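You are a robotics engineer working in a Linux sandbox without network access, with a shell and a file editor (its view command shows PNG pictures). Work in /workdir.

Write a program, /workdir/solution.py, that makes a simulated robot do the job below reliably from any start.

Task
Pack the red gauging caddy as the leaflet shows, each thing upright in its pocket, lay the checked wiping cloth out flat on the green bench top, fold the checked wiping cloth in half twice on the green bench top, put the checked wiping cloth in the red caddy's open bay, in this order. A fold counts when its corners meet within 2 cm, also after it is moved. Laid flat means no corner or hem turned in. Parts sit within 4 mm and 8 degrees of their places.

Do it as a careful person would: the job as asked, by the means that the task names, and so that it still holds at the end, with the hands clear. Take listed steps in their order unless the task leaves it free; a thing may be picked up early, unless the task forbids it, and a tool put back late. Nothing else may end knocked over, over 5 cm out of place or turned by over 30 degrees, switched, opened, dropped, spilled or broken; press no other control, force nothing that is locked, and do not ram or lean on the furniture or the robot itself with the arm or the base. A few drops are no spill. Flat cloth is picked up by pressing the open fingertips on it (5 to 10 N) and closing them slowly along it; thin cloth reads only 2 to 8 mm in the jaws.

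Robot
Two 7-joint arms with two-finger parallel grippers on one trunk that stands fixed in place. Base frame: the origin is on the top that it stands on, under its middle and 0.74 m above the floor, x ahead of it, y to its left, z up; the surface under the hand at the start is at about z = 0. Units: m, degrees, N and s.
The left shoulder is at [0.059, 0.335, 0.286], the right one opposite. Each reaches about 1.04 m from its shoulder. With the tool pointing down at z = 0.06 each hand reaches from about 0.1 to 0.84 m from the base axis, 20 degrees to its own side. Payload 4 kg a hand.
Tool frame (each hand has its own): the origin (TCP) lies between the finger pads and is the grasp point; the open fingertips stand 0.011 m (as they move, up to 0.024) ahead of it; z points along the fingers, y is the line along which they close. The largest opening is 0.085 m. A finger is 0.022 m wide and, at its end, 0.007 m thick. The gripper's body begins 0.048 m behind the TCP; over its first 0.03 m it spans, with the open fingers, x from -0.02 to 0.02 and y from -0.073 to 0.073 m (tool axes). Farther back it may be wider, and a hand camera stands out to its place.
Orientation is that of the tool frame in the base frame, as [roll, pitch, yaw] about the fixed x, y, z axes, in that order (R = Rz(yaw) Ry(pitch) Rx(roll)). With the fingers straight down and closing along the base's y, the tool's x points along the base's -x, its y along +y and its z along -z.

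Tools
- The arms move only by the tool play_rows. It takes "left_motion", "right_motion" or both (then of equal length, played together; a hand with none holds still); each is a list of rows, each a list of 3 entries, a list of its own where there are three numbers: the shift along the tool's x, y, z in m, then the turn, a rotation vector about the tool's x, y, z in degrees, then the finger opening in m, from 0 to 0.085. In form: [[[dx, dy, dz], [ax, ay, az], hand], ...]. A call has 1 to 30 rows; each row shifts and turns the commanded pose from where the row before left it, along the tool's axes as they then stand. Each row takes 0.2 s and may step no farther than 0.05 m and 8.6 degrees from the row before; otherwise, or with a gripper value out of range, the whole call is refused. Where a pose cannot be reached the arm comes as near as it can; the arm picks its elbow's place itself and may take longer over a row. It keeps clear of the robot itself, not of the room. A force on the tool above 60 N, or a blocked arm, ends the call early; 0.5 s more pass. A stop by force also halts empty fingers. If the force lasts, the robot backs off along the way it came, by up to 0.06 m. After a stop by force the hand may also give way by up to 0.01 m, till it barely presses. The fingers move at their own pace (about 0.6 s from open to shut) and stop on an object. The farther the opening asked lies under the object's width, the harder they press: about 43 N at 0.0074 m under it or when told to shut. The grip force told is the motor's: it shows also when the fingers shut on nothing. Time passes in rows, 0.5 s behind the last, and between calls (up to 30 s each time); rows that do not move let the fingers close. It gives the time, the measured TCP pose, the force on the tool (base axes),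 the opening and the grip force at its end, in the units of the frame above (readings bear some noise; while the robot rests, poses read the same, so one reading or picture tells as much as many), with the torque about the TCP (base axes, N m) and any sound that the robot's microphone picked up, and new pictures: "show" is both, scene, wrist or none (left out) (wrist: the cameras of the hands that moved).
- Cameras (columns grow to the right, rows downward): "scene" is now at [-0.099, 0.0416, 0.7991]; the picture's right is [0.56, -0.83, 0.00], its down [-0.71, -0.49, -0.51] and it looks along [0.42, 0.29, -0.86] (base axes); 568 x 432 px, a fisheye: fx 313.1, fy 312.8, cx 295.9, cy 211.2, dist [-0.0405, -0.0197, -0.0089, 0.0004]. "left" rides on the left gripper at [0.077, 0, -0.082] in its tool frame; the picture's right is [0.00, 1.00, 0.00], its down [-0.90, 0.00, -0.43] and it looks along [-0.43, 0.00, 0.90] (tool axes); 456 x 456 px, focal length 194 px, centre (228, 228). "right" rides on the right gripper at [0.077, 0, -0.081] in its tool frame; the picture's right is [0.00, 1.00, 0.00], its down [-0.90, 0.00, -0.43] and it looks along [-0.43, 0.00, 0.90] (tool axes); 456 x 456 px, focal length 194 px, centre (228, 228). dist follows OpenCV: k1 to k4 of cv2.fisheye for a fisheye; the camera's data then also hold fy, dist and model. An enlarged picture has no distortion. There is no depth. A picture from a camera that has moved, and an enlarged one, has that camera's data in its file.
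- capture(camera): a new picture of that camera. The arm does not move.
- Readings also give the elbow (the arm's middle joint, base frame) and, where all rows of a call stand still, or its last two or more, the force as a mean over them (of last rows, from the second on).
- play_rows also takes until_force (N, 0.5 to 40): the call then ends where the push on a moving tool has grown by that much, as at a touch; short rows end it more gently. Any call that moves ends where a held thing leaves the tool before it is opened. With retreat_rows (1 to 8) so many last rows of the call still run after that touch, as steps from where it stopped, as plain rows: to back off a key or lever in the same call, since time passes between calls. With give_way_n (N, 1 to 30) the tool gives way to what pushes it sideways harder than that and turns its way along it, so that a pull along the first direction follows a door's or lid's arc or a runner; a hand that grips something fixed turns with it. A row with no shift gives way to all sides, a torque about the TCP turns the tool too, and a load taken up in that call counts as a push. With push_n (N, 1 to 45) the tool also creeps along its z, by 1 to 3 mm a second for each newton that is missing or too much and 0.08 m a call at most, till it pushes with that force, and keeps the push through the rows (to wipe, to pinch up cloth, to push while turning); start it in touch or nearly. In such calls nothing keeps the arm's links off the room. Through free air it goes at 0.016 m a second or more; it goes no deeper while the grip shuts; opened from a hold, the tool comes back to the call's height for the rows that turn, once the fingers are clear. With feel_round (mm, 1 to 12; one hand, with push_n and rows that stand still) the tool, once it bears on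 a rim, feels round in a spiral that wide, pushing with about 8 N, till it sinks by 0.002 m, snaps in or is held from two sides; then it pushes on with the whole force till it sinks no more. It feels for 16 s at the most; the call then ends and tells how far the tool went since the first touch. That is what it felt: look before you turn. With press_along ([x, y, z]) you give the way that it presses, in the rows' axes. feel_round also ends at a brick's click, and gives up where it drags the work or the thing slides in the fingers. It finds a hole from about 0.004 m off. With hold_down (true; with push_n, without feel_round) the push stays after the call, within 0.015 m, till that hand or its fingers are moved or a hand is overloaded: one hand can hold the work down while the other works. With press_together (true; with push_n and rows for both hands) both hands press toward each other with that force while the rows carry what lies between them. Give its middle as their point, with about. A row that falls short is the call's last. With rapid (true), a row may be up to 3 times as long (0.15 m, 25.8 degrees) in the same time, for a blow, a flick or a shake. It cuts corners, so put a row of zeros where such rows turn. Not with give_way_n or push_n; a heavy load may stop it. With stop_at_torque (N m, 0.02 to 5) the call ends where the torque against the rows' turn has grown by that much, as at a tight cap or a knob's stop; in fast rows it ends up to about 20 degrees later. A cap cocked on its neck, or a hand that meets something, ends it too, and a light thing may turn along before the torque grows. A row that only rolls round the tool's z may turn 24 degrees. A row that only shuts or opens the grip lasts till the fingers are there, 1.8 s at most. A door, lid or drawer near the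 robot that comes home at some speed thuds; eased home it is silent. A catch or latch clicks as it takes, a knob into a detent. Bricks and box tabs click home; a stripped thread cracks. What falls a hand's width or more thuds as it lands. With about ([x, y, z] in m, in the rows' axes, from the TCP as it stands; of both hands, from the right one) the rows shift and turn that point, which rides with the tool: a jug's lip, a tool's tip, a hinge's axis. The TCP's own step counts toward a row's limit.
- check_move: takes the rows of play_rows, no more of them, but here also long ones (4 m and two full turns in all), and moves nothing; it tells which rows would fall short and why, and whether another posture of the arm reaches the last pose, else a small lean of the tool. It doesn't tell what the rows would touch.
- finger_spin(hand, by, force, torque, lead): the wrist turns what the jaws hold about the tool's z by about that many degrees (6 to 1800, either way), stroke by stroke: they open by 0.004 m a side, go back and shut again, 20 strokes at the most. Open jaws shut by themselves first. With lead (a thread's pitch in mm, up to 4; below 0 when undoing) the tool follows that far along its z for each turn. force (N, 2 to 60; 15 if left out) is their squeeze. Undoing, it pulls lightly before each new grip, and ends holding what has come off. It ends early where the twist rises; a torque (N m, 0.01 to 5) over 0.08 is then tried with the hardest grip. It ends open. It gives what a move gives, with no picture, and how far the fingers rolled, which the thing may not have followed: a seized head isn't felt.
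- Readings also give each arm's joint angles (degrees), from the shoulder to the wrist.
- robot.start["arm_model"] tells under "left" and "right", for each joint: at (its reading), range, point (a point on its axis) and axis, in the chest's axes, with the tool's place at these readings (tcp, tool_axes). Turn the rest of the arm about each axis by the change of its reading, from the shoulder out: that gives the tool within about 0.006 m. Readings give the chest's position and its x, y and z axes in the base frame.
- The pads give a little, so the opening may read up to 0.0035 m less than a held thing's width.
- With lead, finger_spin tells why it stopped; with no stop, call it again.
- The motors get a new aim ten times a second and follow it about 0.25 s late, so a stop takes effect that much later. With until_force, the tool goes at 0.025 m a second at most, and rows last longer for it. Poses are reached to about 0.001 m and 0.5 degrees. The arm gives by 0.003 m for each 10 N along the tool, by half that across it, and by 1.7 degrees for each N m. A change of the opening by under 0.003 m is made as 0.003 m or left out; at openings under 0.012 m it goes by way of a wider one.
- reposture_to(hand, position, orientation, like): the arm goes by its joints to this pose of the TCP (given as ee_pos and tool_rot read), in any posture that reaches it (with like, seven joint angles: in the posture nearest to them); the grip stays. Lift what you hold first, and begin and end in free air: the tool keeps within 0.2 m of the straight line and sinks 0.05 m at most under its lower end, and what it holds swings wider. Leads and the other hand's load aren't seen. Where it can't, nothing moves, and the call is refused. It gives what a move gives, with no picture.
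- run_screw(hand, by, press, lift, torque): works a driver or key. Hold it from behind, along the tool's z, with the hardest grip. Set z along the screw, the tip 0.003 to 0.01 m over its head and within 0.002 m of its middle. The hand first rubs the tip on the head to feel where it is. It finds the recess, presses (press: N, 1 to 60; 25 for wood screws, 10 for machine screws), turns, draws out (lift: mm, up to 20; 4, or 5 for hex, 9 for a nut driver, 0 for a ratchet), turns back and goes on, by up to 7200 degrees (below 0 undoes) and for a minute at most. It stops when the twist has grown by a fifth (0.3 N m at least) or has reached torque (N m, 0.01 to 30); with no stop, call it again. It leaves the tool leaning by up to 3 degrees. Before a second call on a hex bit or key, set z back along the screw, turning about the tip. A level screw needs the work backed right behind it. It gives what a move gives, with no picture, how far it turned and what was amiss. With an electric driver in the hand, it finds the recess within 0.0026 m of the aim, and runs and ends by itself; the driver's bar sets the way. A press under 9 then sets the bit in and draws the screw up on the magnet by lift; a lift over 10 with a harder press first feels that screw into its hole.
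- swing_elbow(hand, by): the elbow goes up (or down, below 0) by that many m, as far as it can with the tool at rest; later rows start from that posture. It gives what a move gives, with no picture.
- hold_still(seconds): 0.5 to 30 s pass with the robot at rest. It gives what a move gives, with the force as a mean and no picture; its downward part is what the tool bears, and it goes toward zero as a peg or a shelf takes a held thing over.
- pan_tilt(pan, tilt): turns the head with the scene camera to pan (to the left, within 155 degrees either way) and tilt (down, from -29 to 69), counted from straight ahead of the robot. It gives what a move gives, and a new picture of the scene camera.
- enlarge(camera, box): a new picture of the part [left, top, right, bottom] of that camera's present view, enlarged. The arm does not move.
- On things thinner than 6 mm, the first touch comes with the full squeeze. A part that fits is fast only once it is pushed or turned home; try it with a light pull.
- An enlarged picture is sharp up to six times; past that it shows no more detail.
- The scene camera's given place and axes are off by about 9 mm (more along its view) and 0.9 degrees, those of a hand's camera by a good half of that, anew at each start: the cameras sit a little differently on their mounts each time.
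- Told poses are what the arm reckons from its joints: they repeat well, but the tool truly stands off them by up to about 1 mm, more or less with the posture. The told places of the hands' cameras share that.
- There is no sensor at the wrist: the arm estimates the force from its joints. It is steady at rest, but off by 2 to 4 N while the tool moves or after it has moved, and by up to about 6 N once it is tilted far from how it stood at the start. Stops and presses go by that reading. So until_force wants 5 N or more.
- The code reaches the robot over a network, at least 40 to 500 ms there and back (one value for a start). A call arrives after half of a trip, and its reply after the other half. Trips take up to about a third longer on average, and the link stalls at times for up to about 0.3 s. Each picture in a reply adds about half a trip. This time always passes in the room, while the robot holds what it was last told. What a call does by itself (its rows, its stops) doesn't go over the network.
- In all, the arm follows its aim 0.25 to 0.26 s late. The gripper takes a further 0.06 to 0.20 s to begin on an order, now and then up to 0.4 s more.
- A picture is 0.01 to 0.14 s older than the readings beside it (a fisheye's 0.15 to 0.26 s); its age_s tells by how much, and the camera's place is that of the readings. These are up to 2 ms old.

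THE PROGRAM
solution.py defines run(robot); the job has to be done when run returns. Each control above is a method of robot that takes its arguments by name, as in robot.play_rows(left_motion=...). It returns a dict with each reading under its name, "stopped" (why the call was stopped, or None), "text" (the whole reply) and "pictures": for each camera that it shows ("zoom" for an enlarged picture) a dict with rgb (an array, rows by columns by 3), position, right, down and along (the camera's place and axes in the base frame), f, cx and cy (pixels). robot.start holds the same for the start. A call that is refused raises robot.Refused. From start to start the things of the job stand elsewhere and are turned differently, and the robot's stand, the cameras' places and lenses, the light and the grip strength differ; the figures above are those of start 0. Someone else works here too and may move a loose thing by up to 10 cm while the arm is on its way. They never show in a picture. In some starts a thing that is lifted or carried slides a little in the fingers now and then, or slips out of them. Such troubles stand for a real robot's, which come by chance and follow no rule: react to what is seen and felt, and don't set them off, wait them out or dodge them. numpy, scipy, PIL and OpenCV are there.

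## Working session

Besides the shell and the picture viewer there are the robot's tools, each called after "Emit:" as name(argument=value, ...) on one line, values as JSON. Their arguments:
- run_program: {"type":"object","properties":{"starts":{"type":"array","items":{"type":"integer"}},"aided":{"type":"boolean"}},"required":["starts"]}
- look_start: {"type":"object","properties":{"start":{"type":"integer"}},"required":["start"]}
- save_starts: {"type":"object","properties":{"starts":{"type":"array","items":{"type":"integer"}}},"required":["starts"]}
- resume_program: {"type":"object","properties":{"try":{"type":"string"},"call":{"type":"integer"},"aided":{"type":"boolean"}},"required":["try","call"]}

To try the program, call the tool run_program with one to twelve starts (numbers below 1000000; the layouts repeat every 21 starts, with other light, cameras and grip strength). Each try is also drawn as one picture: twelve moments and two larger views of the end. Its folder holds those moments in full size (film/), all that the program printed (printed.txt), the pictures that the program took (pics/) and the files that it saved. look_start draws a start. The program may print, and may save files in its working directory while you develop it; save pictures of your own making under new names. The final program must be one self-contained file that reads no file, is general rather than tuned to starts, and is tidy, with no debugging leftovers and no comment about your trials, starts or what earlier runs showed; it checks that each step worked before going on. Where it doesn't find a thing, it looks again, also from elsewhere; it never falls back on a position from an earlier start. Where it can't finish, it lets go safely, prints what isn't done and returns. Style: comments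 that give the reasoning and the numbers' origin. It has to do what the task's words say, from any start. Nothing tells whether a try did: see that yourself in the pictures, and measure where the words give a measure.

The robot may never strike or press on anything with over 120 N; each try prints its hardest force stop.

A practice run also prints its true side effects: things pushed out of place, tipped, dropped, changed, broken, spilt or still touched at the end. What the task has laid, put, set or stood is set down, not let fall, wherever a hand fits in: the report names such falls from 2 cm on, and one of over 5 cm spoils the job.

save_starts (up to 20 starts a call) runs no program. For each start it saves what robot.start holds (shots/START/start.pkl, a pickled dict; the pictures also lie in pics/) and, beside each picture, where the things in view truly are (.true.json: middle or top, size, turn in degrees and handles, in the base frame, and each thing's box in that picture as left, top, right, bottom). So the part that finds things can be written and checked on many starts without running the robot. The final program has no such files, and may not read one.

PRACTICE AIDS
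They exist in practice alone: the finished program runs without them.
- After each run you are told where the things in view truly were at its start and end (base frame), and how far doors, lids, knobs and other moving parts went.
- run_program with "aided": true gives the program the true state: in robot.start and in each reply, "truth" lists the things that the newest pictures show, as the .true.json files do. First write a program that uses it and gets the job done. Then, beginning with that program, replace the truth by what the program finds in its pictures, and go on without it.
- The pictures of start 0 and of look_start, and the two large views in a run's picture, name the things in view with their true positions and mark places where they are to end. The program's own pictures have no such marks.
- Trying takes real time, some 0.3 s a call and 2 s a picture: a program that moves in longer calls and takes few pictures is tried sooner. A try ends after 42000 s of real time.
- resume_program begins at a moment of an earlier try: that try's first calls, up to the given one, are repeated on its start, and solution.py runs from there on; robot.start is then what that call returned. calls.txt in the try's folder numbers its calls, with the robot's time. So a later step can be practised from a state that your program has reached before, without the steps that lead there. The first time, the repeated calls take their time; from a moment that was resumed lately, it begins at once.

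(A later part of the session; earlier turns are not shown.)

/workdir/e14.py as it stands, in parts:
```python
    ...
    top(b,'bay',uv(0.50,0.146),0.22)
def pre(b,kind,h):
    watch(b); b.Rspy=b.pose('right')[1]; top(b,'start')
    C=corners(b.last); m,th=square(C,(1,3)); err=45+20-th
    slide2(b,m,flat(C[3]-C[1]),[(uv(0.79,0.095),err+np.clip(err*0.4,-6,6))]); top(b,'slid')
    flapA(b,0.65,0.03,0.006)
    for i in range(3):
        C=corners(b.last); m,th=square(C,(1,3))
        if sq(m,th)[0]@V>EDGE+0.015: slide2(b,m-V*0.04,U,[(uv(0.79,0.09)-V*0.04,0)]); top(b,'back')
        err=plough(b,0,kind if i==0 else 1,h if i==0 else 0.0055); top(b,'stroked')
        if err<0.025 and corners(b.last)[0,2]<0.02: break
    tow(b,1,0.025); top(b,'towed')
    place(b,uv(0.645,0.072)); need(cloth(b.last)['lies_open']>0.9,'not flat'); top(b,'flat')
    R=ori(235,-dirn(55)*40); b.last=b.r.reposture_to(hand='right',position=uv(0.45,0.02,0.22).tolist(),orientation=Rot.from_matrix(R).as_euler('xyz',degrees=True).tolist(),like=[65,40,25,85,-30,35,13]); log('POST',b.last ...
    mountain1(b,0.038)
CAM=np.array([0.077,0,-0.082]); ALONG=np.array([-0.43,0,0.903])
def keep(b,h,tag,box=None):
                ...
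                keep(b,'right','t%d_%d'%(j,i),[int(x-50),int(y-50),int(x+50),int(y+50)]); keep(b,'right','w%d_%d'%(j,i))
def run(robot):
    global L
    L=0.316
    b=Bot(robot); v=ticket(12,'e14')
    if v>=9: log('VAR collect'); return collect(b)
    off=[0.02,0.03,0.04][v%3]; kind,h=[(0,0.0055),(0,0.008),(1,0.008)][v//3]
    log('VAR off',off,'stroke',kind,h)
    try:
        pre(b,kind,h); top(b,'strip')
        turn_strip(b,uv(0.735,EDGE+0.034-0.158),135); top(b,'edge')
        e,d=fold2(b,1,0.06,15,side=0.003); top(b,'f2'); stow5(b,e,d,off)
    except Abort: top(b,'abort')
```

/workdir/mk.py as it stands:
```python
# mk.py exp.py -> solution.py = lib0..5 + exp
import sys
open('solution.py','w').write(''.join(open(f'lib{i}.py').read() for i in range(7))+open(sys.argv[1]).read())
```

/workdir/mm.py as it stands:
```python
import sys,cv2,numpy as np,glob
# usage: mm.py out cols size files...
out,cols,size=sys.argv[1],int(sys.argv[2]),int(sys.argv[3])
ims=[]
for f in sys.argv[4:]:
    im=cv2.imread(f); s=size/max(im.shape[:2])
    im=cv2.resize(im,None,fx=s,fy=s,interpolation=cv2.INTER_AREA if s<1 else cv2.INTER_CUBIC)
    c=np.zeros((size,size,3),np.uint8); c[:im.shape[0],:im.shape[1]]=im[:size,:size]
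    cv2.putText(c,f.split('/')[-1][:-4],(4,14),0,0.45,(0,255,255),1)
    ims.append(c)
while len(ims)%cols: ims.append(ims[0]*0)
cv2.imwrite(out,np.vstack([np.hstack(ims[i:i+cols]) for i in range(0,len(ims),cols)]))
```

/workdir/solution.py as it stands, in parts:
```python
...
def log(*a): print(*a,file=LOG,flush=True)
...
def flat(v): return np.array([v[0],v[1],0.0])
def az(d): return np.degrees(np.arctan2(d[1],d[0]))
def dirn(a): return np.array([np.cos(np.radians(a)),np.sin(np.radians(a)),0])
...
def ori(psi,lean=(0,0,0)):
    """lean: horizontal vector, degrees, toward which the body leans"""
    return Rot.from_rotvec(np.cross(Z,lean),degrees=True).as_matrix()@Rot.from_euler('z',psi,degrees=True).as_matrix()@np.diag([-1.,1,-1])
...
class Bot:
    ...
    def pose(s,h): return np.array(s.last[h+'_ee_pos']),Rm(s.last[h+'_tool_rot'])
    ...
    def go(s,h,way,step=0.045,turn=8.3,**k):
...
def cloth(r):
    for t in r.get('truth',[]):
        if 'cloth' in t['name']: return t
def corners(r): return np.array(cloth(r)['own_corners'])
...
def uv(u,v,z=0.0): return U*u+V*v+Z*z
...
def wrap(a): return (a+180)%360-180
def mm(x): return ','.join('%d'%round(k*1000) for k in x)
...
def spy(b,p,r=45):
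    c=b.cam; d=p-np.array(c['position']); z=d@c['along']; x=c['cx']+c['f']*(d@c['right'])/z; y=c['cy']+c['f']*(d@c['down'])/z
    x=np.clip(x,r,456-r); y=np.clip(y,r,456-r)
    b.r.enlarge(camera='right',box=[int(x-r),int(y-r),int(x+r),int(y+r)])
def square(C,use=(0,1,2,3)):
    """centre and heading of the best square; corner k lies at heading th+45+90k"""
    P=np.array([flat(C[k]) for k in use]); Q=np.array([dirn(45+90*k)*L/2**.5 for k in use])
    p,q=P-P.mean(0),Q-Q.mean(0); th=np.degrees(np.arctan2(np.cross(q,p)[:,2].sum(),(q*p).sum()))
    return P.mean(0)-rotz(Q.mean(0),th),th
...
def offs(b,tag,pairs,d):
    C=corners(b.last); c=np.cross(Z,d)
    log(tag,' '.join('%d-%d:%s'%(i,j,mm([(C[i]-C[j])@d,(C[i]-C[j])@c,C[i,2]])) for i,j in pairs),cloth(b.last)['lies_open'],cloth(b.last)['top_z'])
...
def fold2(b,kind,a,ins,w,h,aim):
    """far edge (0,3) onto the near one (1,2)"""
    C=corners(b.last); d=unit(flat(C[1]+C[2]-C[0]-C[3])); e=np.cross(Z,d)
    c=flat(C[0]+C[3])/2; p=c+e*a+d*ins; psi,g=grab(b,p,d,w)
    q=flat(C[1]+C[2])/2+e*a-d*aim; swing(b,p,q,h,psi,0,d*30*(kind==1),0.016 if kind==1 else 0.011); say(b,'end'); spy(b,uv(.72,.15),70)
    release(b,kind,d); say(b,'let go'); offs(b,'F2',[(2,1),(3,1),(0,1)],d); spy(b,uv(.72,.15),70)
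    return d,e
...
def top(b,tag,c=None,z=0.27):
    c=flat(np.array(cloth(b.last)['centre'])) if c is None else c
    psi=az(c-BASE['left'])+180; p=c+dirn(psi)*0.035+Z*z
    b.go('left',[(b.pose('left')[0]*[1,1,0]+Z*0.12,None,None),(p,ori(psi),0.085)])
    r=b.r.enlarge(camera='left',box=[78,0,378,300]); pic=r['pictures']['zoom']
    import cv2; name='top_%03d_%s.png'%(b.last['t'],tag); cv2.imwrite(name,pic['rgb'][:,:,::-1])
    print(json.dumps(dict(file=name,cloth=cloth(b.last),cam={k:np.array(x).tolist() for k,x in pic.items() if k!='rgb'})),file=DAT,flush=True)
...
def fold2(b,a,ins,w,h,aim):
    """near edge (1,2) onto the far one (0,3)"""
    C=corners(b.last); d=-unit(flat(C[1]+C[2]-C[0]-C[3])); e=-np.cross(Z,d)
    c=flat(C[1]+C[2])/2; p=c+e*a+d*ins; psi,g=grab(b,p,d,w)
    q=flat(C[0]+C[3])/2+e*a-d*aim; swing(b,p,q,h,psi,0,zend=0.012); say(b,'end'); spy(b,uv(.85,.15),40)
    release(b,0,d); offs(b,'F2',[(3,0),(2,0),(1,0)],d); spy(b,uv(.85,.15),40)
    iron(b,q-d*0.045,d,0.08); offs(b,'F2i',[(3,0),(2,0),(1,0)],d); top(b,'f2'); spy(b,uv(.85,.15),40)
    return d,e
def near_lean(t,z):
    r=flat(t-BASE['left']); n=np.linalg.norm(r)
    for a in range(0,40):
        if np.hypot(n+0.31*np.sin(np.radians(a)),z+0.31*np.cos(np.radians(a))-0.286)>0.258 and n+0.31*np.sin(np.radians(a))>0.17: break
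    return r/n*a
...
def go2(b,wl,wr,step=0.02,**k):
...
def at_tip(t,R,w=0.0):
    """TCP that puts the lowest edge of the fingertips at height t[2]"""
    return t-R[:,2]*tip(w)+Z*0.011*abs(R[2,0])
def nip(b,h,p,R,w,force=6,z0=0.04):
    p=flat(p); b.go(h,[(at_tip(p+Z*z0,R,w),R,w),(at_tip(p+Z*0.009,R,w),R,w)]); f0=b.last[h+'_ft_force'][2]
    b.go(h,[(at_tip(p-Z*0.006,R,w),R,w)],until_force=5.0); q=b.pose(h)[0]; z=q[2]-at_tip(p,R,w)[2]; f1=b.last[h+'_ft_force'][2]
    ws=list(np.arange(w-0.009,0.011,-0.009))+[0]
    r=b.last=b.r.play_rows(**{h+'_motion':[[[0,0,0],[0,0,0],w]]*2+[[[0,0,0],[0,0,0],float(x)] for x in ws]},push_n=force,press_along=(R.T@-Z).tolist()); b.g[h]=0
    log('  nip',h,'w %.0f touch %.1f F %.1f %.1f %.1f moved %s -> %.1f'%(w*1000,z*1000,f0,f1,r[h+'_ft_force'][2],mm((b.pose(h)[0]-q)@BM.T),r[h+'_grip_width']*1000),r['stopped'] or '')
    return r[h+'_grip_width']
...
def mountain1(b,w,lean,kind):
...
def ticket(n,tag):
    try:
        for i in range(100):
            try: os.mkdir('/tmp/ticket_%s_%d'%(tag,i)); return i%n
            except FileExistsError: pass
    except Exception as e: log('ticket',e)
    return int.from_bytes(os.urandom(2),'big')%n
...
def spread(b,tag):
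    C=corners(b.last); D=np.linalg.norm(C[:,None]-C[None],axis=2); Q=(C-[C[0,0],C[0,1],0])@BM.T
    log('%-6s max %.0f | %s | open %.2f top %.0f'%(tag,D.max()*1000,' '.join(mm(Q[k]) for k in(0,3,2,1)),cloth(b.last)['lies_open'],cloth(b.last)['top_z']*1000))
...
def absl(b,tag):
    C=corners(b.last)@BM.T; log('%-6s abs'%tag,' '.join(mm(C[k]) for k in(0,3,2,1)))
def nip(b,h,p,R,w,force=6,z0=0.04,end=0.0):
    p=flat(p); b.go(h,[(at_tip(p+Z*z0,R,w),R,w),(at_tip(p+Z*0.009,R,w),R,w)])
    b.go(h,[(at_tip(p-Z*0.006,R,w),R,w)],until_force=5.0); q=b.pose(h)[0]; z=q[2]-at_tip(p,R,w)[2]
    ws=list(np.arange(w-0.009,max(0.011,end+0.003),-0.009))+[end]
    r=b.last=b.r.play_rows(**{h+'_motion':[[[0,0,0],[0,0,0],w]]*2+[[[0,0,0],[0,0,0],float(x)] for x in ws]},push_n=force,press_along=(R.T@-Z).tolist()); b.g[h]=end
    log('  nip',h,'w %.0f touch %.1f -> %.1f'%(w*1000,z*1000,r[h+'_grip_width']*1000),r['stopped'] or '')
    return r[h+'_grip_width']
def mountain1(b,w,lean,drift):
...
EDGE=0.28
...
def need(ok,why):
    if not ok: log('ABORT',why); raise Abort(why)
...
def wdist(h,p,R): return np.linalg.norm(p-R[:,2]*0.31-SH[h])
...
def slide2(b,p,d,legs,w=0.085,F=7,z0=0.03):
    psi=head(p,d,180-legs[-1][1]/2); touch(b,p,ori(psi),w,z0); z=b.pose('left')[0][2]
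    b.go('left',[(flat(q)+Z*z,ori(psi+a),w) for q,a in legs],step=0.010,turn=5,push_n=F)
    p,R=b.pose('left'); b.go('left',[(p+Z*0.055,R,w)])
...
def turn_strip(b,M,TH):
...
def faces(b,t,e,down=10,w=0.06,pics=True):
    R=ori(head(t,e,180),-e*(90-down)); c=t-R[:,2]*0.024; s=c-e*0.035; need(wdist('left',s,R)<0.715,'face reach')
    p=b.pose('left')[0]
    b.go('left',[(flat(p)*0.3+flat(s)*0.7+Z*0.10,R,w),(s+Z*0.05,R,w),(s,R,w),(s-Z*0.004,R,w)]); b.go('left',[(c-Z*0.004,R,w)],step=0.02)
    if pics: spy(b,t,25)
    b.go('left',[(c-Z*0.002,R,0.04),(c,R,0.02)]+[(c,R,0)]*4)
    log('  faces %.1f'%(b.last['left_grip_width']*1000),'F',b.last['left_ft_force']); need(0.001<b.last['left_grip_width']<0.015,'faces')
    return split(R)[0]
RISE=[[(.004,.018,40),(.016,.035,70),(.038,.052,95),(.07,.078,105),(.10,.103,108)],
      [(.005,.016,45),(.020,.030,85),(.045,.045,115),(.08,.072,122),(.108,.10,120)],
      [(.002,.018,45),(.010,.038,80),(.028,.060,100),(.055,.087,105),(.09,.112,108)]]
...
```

```bash
cd /workdir; cat meas.py kin.py col.py; ls runs/022_start2 | head -150 | tr '\n' ' '; cat shots/0/pics/*scene*.true.json | head -c 5000
```

```text
import json,cv2,numpy as np
from scipy.spatial.transform import Rotation as Rot
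from scipy.ndimage import map_coordinates,gaussian_filter1d
from scipy.optimize import least_squares
np.set_printoptions(precision=2,suppress=True,linewidth=200)
BM=np.array([[1,1,0],[-1,1,0],[0,0,2**.5]])/2**.5
C0=np.array([.269,.375,0])
class View:
    def __init__(s,d,dir):
        s.rgb=cv2.imread(dir+'/'+d['file'])[:,:,::-1].astype(np.float32); c=d['cam']; s.c=c; s.h=d['hand']; s.name=d['file']
        s.p=np.array(c['position']); s.A=np.array([c['right'],c['down'],c['along']]); s.truth=d['truth']
        if d['pose']: s.R=np.array(d['pose'][1]); s.tcp=np.array(d['pose'][0])
    def cam(s,m):
        return s.p+s.R@m[:3], s.A@(s.R@Rot.from_rotvec(m[3:]).as_matrix()@s.R.T).T
    def px(s,P,m):
        p,A=s.cam(m); q=(P-p)@A.T; return np.stack([s.c['cx']+s.c['f']*q[...,0]/q[...,2],s.c['cy']+s.c['f']*q[...,1]/q[...,2]],-1)
    def hit(s,xy,z,m):
        p,A=s.cam(m); d=np.stack([(xy[...,0]-s.c['cx'])/s.c['f'],(xy[...,1]-s.c['cy'])/s.c['f'],np.ones(xy.shape[:-1])],-1)@A
        return p+d*((z-p[2])/d[...,2])[...,None]
def W(ab,z): return C0+np.concatenate([ab,np.broadcast_to(z,ab.shape[:-1])[...,None]],-1)@BM
circ=np.array([[.526,.016,.039],[.474,.017,.033],[.428,.023,.023],[.386,.020,.028],[.523,-.058,.047],[.461,-.057,.047],[.425,-.02,.015]]); circ[:,0]-=.4554; circ[:,1]-=.075; circ[:,2]/=2
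lines=[(0,-1,.383-.4554-.0125,(-.15,-.105)),(0,1,.383-.4554+.0125,(-.15,-.105)),(1,-1,-.052-.075-.0305,(-.08,-.065)),(1,1,-.052-.075+.0305,(-.08,-.065)),
       (0,-1,-.097,(-.16,-.04)),(0,1,.097,(-.16,-.04)),(1,-1,-.168,(-.09,.09)),(1,1,-.024,(-.09,.09)),(0,-1,-.101,(-.16,.16)),(0,1,.101,(-.16,.16)),(1,-1,-.172,(-.09,.09))]
def load(pref,starts=(2,12,14)):
    return {n:[View(d,'runs/022_start%d'%n) for d in map(json.loads,open('runs/022_start%d/data.jsonl'%n)) if d['file'].startswith(pref)] for n in starts}
def rho(z):
    t=1+z; r=np.array([2*(t**.5-1),t**-.5,-.5*t**-1.5]); r[:,-207:]=[z[-207:],np.ones(207),np.zeros(207)]; return r
if __name__=='__main__':
  VS=load('k_cal'); v=VS[2][0]; print(v.c,(v.p-v.tcp)@v.R,v.A@v.R)
  lv=np.array([l[2] for l in lines]); zb=0.034
  M={(n,h):np.zeros(6) for n in VS for h in('left','right')}; O={(n,h):np.zeros(4) for n in VS for h in('left','right')}
  g=np.stack(np.meshgrid(np.arange(-.13,.13,.001),np.arange(-.2,.01,.001),indexing='ij'),-1)
  def model():
    P=[];N=[];I=[]
    for i,c in enumerate(circ):
        a=np.linspace(0,6.283,int(c[2]*2500),endpoint=False); n=np.c_[np.cos(a),np.sin(a)]; P.append(c[:2]+n*c[2]); N.append(n); I+=[i]*len(a)
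    for i,(ax,sg,_,(a,b)) in enumerate(lines):
        t=np.arange(a,b,.003); p=np.zeros((len(t),2)); p[:,ax]=lv[i]; p[:,1-ax]=t; n=np.zeros_like(p); n[:,ax]=sg; P.append(p); N.append(n); I+=[7+i]*len(t)
    return np.vstack(P),np.vstack(N),np.array(I)
  for it,rng in enumerate([.004,.003,.002,.0015]):
    P,N,I=model(); Zs=np.where(I>=15,.038,zb); obs=[]
    for n in VS:
      for v in VS[n]:
        m=M[n,v.h]; off=O[n,v.h][:2]; dz=O[n,v.h][3]; gray=np.log(v.rgb.mean(2)+5); red=(v.rgb[...,0]-v.rgb[...,1])/(v.rgb.mean(2)+10)
        if it==0:
            xy=v.px(W(g,zb),m).astype(np.float32); im=cv2.remap(gray,xy[...,0],xy[...,1],1); T=np.zeros(g.shape[:2],np.float32)
            for c in circ: T[np.linalg.norm(g-c[:2],axis=2)<c[2]]=-1
            r=cv2.matchTemplate(im[25:-25,20:-20],T[40:-40,35:-35],cv2.TM_CCOEFF_NORMED); j=np.unravel_index(r.argmax(),r.shape); off=(np.array(j)-15)*.001
        s=np.arange(-rng-.001,rng+.001,.0002); Q=P[:,None]+off+N[:,None]*s[None,:,None]; xy=v.px(W(Q,Zs[:,None]+dz),m)
        pg,pr=[gaussian_filter1d(map_coordinates(a,[xy[...,1]-.5,xy[...,0]-.5],order=1,cval=np.nan),1.5,axis=1,order=1) for a in(gray,red)]
        G=np.where((I<11)[:,None],pg,np.where((I>=15)[:,None],-pr,pr))[:,5:-5]; ok=np.isfinite(G).all(1); G=np.nan_to_num(G); k=G.argmax(1); ok&=(G.max(1)>.012)&(k>0)&(k<G.shape[1]-1)
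        cp=((v.p-C0)@BM.T)[:2]; ok&=(I<11)|((I>=15)&(((cp-P)*N).sum(1)<-0.005)); e=xy[np.arange(len(k)),k+5]; obs.append((n,v,e[ok],I[ok]))
    keys=list(M)
    def unpack(x):
        return x[:21].reshape(7,3),x[21:32],x[32],{k:x[33+10*i:39+10*i] for i,k in enumerate(keys)},{k:x[39+10*i:43+10*i] for i,k in enumerate(keys)}
    def res(x,split=False):
        c,l,z,m,o=unpack(x); out=[]
        for j,(n,v,e,i) in enumerate(obs):
            mm=m[n,v.h]+x[93+6*j:99+6*j]
            q=(v.hit(e,np.where(i>=15,.038,z)+o[n,v.h][3],mm)-C0)@BM.T; q=q[:,:2]-o[n,v.h][:2]; a=o[n,v.h][2]; q=q+a*np.c_[q[:,1],-q[:,0]]
            ic=np.minimum(i,6); il=np.maximum(i-7,0); ax=np.array([t[0] for t in lines])[il]
            out.append(np.where(i<7,np.linalg.norm(q-c[ic,:2],axis=1)-c[ic,2],q[np.arange(len(q)),ax]-l[il])/.0004*0.22/(v.cam(m[n,v.h])[0][2]-z))
        if split: return out
        return np.concatenate(out+[x[93:]/np.tile([.0006]*3+[.0015]*3,24),(l[8:]-[-.101,.101,-.172])/.0001]+[np.concatenate([m[k]/[.004,.004,.004,.008,.008,.008],o[k]/[.002,.002,.01,.002]]) for k in keys])
    x=np.concatenate([circ.ravel(),lv,[zb]]+[np.r_[M[k],O[k]] for k in keys]+[np.zeros(144)]); r=least_squares(res,x,loss=lambda z:rho(z),x_scale=.001,max_nfev=12)
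    circ,lv,zb,M,O=unpack(r.x); print(it,'rms',[round(float(np.median(abs(a)))*.4,2) for a in res(r.x,True)])
  print(circ*[1000,1000,2000],lv*1000,zb)
  for k in keys: print(k,M[k][:3]*1000,np.degrees(M[k][3:]),O[k]*1000)
  print(r.x[93:].reshape(-1,6)*[1000,1000,1000,57,57,57])
  import pickle; pickle.dump(M,open('/tmp/M.pkl','wb'))
import pickle,numpy as np
from scipy.spatial.transform import Rotation as Rot
np.set_printoptions(precision=3,suppress=True,linewidth=200)
S=pickle.load(open('/workdir/shots/4/start.pkl','rb')); BM=np.array([[1,1,0],[-1,1,0],[0,0,2**.5]])/2**.5
def fk(h,q):
    m=S['arm_model'][h]; R=np.eye(3); t=np.array(S['chest position']); P=[];A=[]
    for a,p,q0,qi in zip(m['axis'],m['point'],m['at'],q):
        a=np.array(a);p=np.array(p); P.append(R@p+t); A.append(R@a)
        Q=Rot.from_rotvec(a/np.linalg.norm(a)*np.radians(qi-q0)).as_matrix(); t=t+R@(p-Q@p); R=R@Q
    return np.array(P),np.array(A),R@m['tcp']+t,R@np.array(m['tool_axes']).T
if __name__=='__main__':
    for h,q in [('right',[80.3,66.0,52.4,46.0,-46.8,43.9,-0.1]),('right',[78.0,90.0,64.0,2.0,-40.3,55.6,-38.2]),('left',[-42.7,64.8,-11.9,49.7,11.7,66.4,-12.5]),('right',[68.7,60.0,12.6,46.1,2.6,37.4,-21.6]),('right',[78.7,80.9,21.7,12.5,1.0,40,0]),('right',[49.4,68.9,-54.8,43.5,-101.0,-54.4,130.8])]:
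        P,A,t,R=fk(h,q); print(h,'elbow',P[3]@BM.T,'wrist',P[5]@BM.T,'dist',np.linalg.norm(P[5]-P[1]).round(3),'tcp',t@BM.T,'z',R[:,2]@BM.T,'x',R[:,0]@BM.T)
import pickle,json,glob,cv2,numpy as np
np.set_printoptions(precision=0,suppress=True,linewidth=200)
def px(c,P):
    q=np.array([c['right'],c['down'],c['along']])@(P-c['position']); r=np.hypot(*q[:2]); t=np.arctan2(r,q[2]); k=c['dist']
    d=t*(1+k[0]*t**2+k[1]*t**4+k[2]*t**6+k[3]*t**8); return np.array([c['cx']+c['f']*d*q[0]/r,c['cy']+c['fy']*d*q[1]/r])
tiles=[]
for d in sorted(glob.glob('shots/*'))[:27]:
    S=pickle.load(open(d+'/start.pkl','rb')); c=S['pictures']['scene']; x,y=px(c,np.array([.25,.17,0])).astype(int)
    tiles.append(cv2.resize(cv2.copyMakeBorder(c['rgb'],100,100,100,100,0)[y-10:y+190,x:x+200],(300,300),interpolation=cv2.INTER_CUBIC))
cv2.imwrite('/tmp/b.png',np.vstack([np.hstack(tiles[i:i+6]) for i in range(0,24,6)])[:,:,::-1])
calls.txt data.jsonl film film.png k_cal_left0.png k_cal_left1.png k_cal_left2.png k_cal_left3.png k_cal_right0.png k_cal_right1.png k_cal_right2.png k_cal_right3.png k_scene.png k_scene0.png k_scene1.png k_scene2.png k_t0_0.png k_t0_1.png k_t2_0.png k_t2_2.png k_t3_0.png k_t3_1.png k_t4_0.png k_t4_1.png k_t5_0.png k_t5_1.png k_t6_0.png k_t6_1.png k_t7_0.png k_t7_1.png k_w0_0.png k_w0_1.png k_w2_0.png k_w2_2.png k_w3_0.png k_w3_1.png k_w4_0.png k_w4_1.png k_w5_0.png k_w5_1.png k_w6_0.png k_w6_1.png k_w7_0.png k_w7_1.png k_wide_left0.png k_wide_left1.png k_wide_left2.png k_wide_left3.png k_wide_right0.png k_wide_right1.png k_wide_right2.png k_wide_right3.png log.txt pics printed.txt solution.py {"time_s": 0.0, "things": [{"name": "dip bottle", "centre": [0.298, 0.128, 0.048], "size": [0.046, 0.046, 0.095], "yaw": -137.0, "tilt": 0, "foot_top_z": [0.0, 0.095], "box": [339,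 215, 358, 243]}, {"name": "dip bottle", "centre": [0.243, 0.079, 0.048], "size": [0.046, 0.046, 0.095], "yaw": -117.0, "tilt": 0, "foot_top_z": [0.0, 0.095], "box": [342, 240, 364, 267]}, {"name": "dip tape", "centre": [0.052, 0.214, 0.032], "size": [0.024, 0.06, 0.064], "yaw": -108.0, "tilt": 0, "foot_top_z": [0.0, 0.064], "box": [256, 271, 281, 298]}, {"name": "water paste tub", "centre": [0.218, -0.088, 0.026], "size": [0.039, 0.039, 0.052], "yaw": 87.0, "tilt": 0, "foot_top_z": [0.0, 0.052], "box": [392, 285, 412, 305]}, {"name": "fuel paste tub", "centre": [0.141, 0.153, 0.029], "size": [0.033, 0.033, 0.058], "yaw": -145.0, "tilt": 0, "foot_top_z": [0.0, 0.058], "box": [303, 261, 317, 280]}, {"name": "dip weight", "centre": [0.173, 0.233, 0.044], "size": [0.022, 0.022, 0.088], "yaw": -79.0, "tilt": 0, "foot_top_z": [0.0, 0.088], "box": [286, 235, 295, 253]}, {"name": "safety torch", "centre": [0.194, 0.035, 0.048], "size": [0.032, 0.032, 0.096], "yaw": 150.0, "tilt": 0, "foot_top_z": [0.0, 0.096], "box": [351, 264, 370, 287]}, {"name": "cased thermometer", "centre": [0.117, -0.018, 0.072], "size": [0.018, 0.018, 0.136], "yaw": -135.0, "tilt": 0, "foot_top_z": [0.004, 0.14], "box": [356, 300, 375, 318]}, {"name": "checked wiping cloth", "centre": [0.543, 0.629, 0.004], "corners": [[0.657, 0.514, 0.004], [0.751, 0.679, 0.001], [0.438, 0.734, 0.011], [0.331, 0.567, 0.014]], "top_z": 0.026, "own_corners": [[0.499, 0.669, 0.002], [0.331, 0.567, 0.014], [0.634, 0.62, 0.002], [0.751, 0.679, 0.001]], "lies_open": 0.69, "box": [225, 84, 304, 157]}, {"name": "green bench top", "top": [0.403, 0.304, 0.0], "size": [1.48, 0.7], "yaw": -135.0}, {"name": "red caddy's open bay", "top": [0.218, 0.425, 0.004], "size": [0.194, 0.194], "yaw": -135.0}, {"name": "leaflet", "centre": [0.519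, 0.106, 0.133], "size": [0.42, 0.193, 0.265], "yaw": -142.0, "tilt": 0, "foot_top_z": [0.0, 0.265], "box": [343, 75, 456, 251]}, {"name": "gauging caddy", "centre": [0.269, 0.375, 0.019], "size": [0.202, 0.344, 0.038], "yaw": -135.0, "tilt": 0, "foot_top_z": [0.0, 0.038], "box": [209, 159, 335, 235]}]}
```

```bash
cd /workdir; python mm.py /tmp/a.png 3 568 runs/022_start2/k_scene.png runs/022_start2/k_scene0.png runs/022_start2/k_scene2.png runs/022_start2/k_cal_right0.png runs/022_start2/k_wide_right0.png runs/022_start2/k_cal_left0.png; python mm.py /tmp/b.png 6 300 runs/022_start2/k_w*_0.png runs/022_start2/k_t*_0.png
```

```text
(no output)
```

View /tmp/a.png

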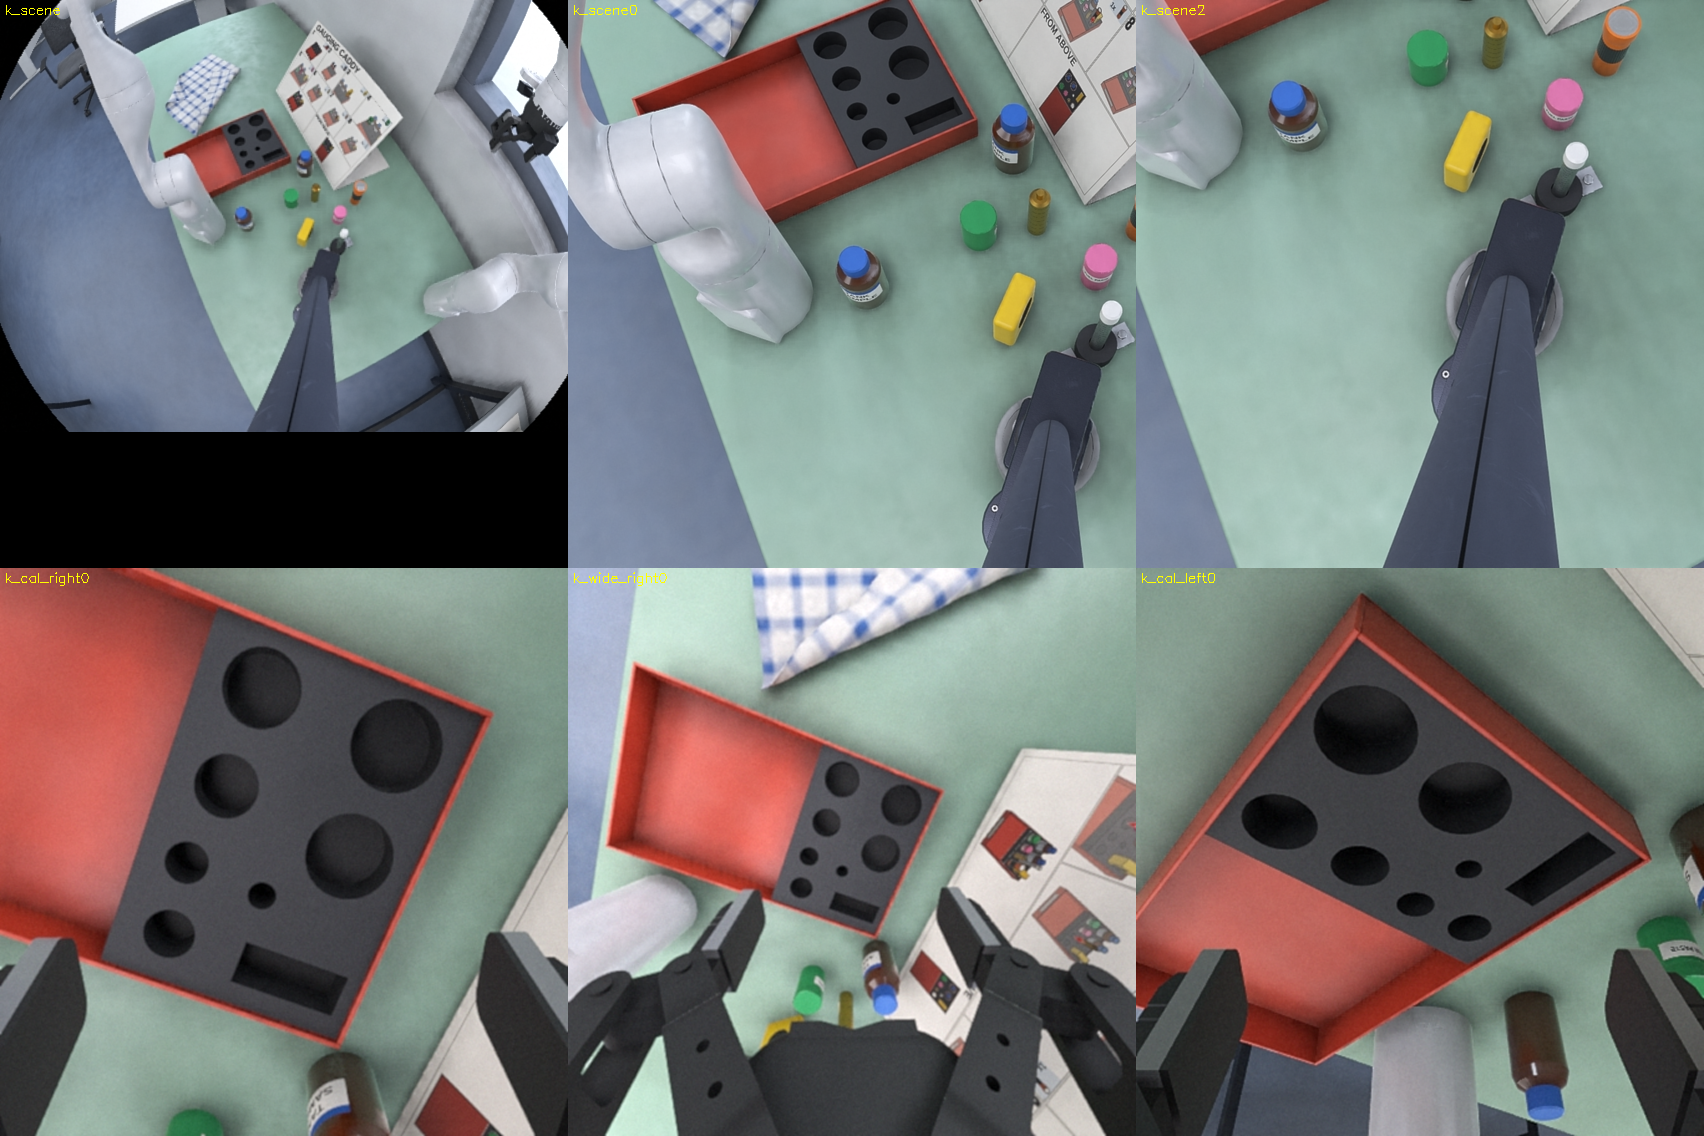

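View /tmp/b.png

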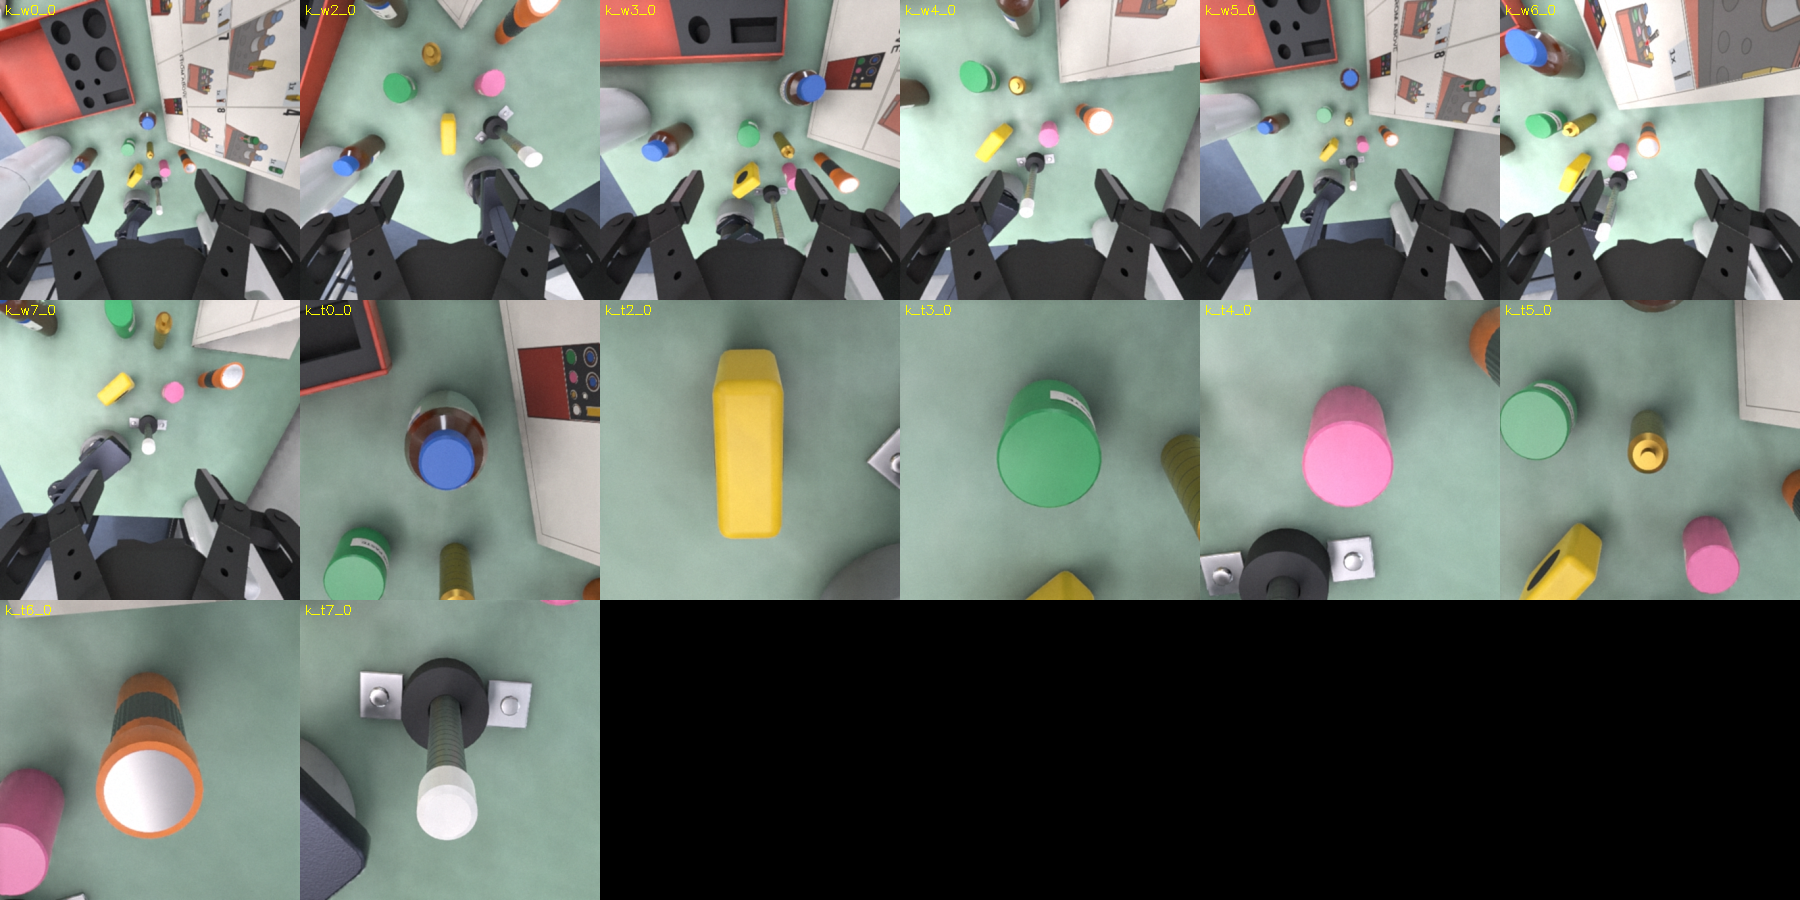

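View /workdir/start0/pics/000_scene.png

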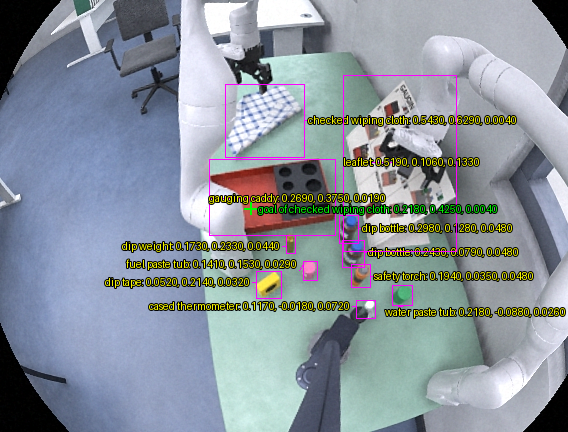

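```bash
cd /workdir; python - <<'E'
s=open('e14.py').read()
pre=s[s.index('def pre(b'):s.index('CAM=np.array')]
new='''def mountain1(b,w,shift):
    C=corners(b.last); m,th=square(C); e=dirn(th); d=np.cross(Z,e); m=m-d*shift
    pl,pr=m+e*(L/2-0.014),m-e*(L/2-0.016); span=L-0.032
    def hands(p,th,z,lean):
        e=dirn(th); RL,RR=ori(th+180,-e*18),ori(th+180,-e*lean); return (at_tip(p+e*span+Z*z,RL),RL),(at_tip(p+Z*z,RR),RR)
    lean=next(a for a in range(38,60) if wdist('right',*hands(pr,th,0,a)[1])<0.703)
    (_,RL),(_,RR)=hands(pr,th,0,lean); log('  M1 pr',mm(pr@BM.T),'lean',lean); need(lean<49,'reach')
    need(nip(b,'left',pl,RL,w)>0.0012,'left pinch')
    b.go('right',[(at_tip(pr-d*0.05-e*0.04+Z*0.16,RR),RR,w),(at_tip(pr-e*0.01+Z*0.08,RR),RR,w)]); need(nip(b,'right',pr,RR,w)>0.0012,'right pinch')
    p1=uv(0.64,0.066); th1=55; d1=dirn(th1+90)
    def both(path,g=0.0,**k):
        W=[hands(pr+(p1-pr)*f+d1*s,th+(th1-th)*f,z,lean+(42-lean)*f) for s,z,f in path]; go2(b,[(*x[0],g) for x in W],[(*x[1],g) for x in W],**k)
    both([(-0.01,0.04,0),(-0.06,0.11,.5),(-0.11,0.155,1),(-0.135,0.155,1)]); absl(b,'hang')
    both([(-0.13,0.14,1),(-0.09,0.12,1),(-0.04,0.08,1),(0.01,0.035,1),(0.03,0.008,1)],step=0.012); offs(b,'M0',[(2,1),(3,0)],-d1)
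    both([(0.03,0.008,1)]*4+[(0.03,0.06,1)],0.04); offs(b,'M1',[(2,1),(3,0)],-d1)
    RR=b.pose('right')[1]; b.go('right',[(at_tip(p1-d1*0.02-e*0.05+Z*0.17,RR),RR,0)]); b.go('right',[(uv(0.30,-0.08,0.22),b.Rspy,0)]); b.cam=b.r.capture(camera='right')['pictures']['right']
    C=corners(b.last); need(np.linalg.norm(C[0]-C[3])<0.05 and np.linalg.norm(C[1]-C[2])<0.05,'fold 1')
def stow6(b,e,d,over,path):
    C=corners(b.last); need(np.linalg.norm(C[:,None]-C[None],axis=2).max()<0.07,'fold 2'); m=flat(C.mean(0))+d*0.080-e*0.077
    a=wrap(az(V)-az(-e)); u0=0.735
    M=uv(u0,EDGE+over-0.077); slide2(b,m,d,[(M,a)],z0=0.05); spread(b,'slid'); absl(b,'slid'); top(b,'over')
    log('outline',[mm(np.array(c)@BM.T) for c in cloth(b.last)['corners']])
    t=uv(u0,EDGE+0.005,0.004); psi=faces(b,t,-V,15,w=0.068); spread(b,'held')
    def at(p,psi,lean): R=ori(psi,lean); return (p-R[:,2]*0.024,R,0)
    b.go('left',[at(flat(t)-V*x+Z*z,psi,V*(90-min(p,90))) for x,z,p in RISE[2]+[(0.125,0.15,90),(0.135,0.18,90)]],step=0.015); spread(b,'hang'); spy(b,uv(u0,.15,.11),50)
    u1=[0.70,0.68,0.80][path]; b.go('left',[at(uv(u1,0.146,0.18),315,Z*0)],step=0.025); spread(b,'turned'); absl(b,'turned'); spy(b,uv(u1,.15,.11),50)
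    P=[[(.66,.165),(.58,.145),(.50,.10),(.44,.06),(.385,.016)],
       [(.60,.165),(.53,.14),(.47,.095),(.42,.052),(.385,.016)],
       [(.795,.14),(.74,.115),(.66,.085),(.58,.075),(.50,.072),(.44,.055),(.385,.016)]][path]
    W=[at(uv(u,0.146,z),315,near_lean(uv(u,0.146),z+0.024)) for u,z in P]
    b.go('left',W[:-2],step=0.015); spread(b,'wall'); spy(b,uv(0.54,0.146,0.06),70)
    b.go('left',W[-2:],step=0.012); spread(b,'down'); log('F',b.last['left_ft_force'])
    p,R=b.pose('left'); q=p+Z*0.004+U*0.006; b.go('left',[(p,R,0.02),(q,R,0.036),(q,R,0.036),(q,R,0.036),(q-R[:,2]*0.03,R,0.036),(q-R[:,2]*0.08,R,0.036)],step=0.012)
    spread(b,'BAY'); absl(b,'BAY'); log('outline',[mm(np.array(c)@BM.T) for c in cloth(b.last)['corners']])
    top(b,'bay',uv(0.50,0.146),0.22)
'''
run='''def run(robot):
    global L
    L=0.316
    b=Bot(robot); v=ticket(12,'e15'); over=[0.02,0.028][v%2]; path=(v//2)%3
    log('VAR over',over,'path',path)
    try:
        pre(b,0,0.008); top(b,'strip')
        turn_strip(b,uv(0.735,EDGE+0.034-0.158),135); top(b,'edge')
        e,d=fold2(b,1,0.06,15,side=0.003); top(b,'f2'); stow6(b,e,d,over,path)
    except Abort: top(b,'abort')
'''
open('e15.py','w').write(new+pre.replace('mountain1(b,0.038)','mountain1(b,0.038,0.0035)')+run)
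E
python mk.py e15.py; python -c "import ast;ast.parse(open('solution.py').read())"; grep -h "^M1" runs/022_start*/log.txt
```

```text
M1 2-1:6,-7,11 3-0:8,-4,3 0.53 0.017
M1 2-1:5,-7,8 3-0:8,-5,3 0.53 0.017
M1 2-1:6,-8,11 3-0:6,-12,3 0.53 0.017
M1 2-1:10,-5,10 3-0:9,-2,3 0.53 0.017
M1 2-1:9,-7,10 3-0:9,-9,2 0.53 0.016
M1 2-1:20,-25,13 3-0:5,-10,3 0.51 0.018
M1 2-1:8,-5,11 3-0:10,-3,3 0.53 0.017
M1 2-1:10,-3,12 3-0:9,-2,3 0.52 0.018
M1 2-1:21,-7,7 3-0:15,-5,1 0.53 0.016
```

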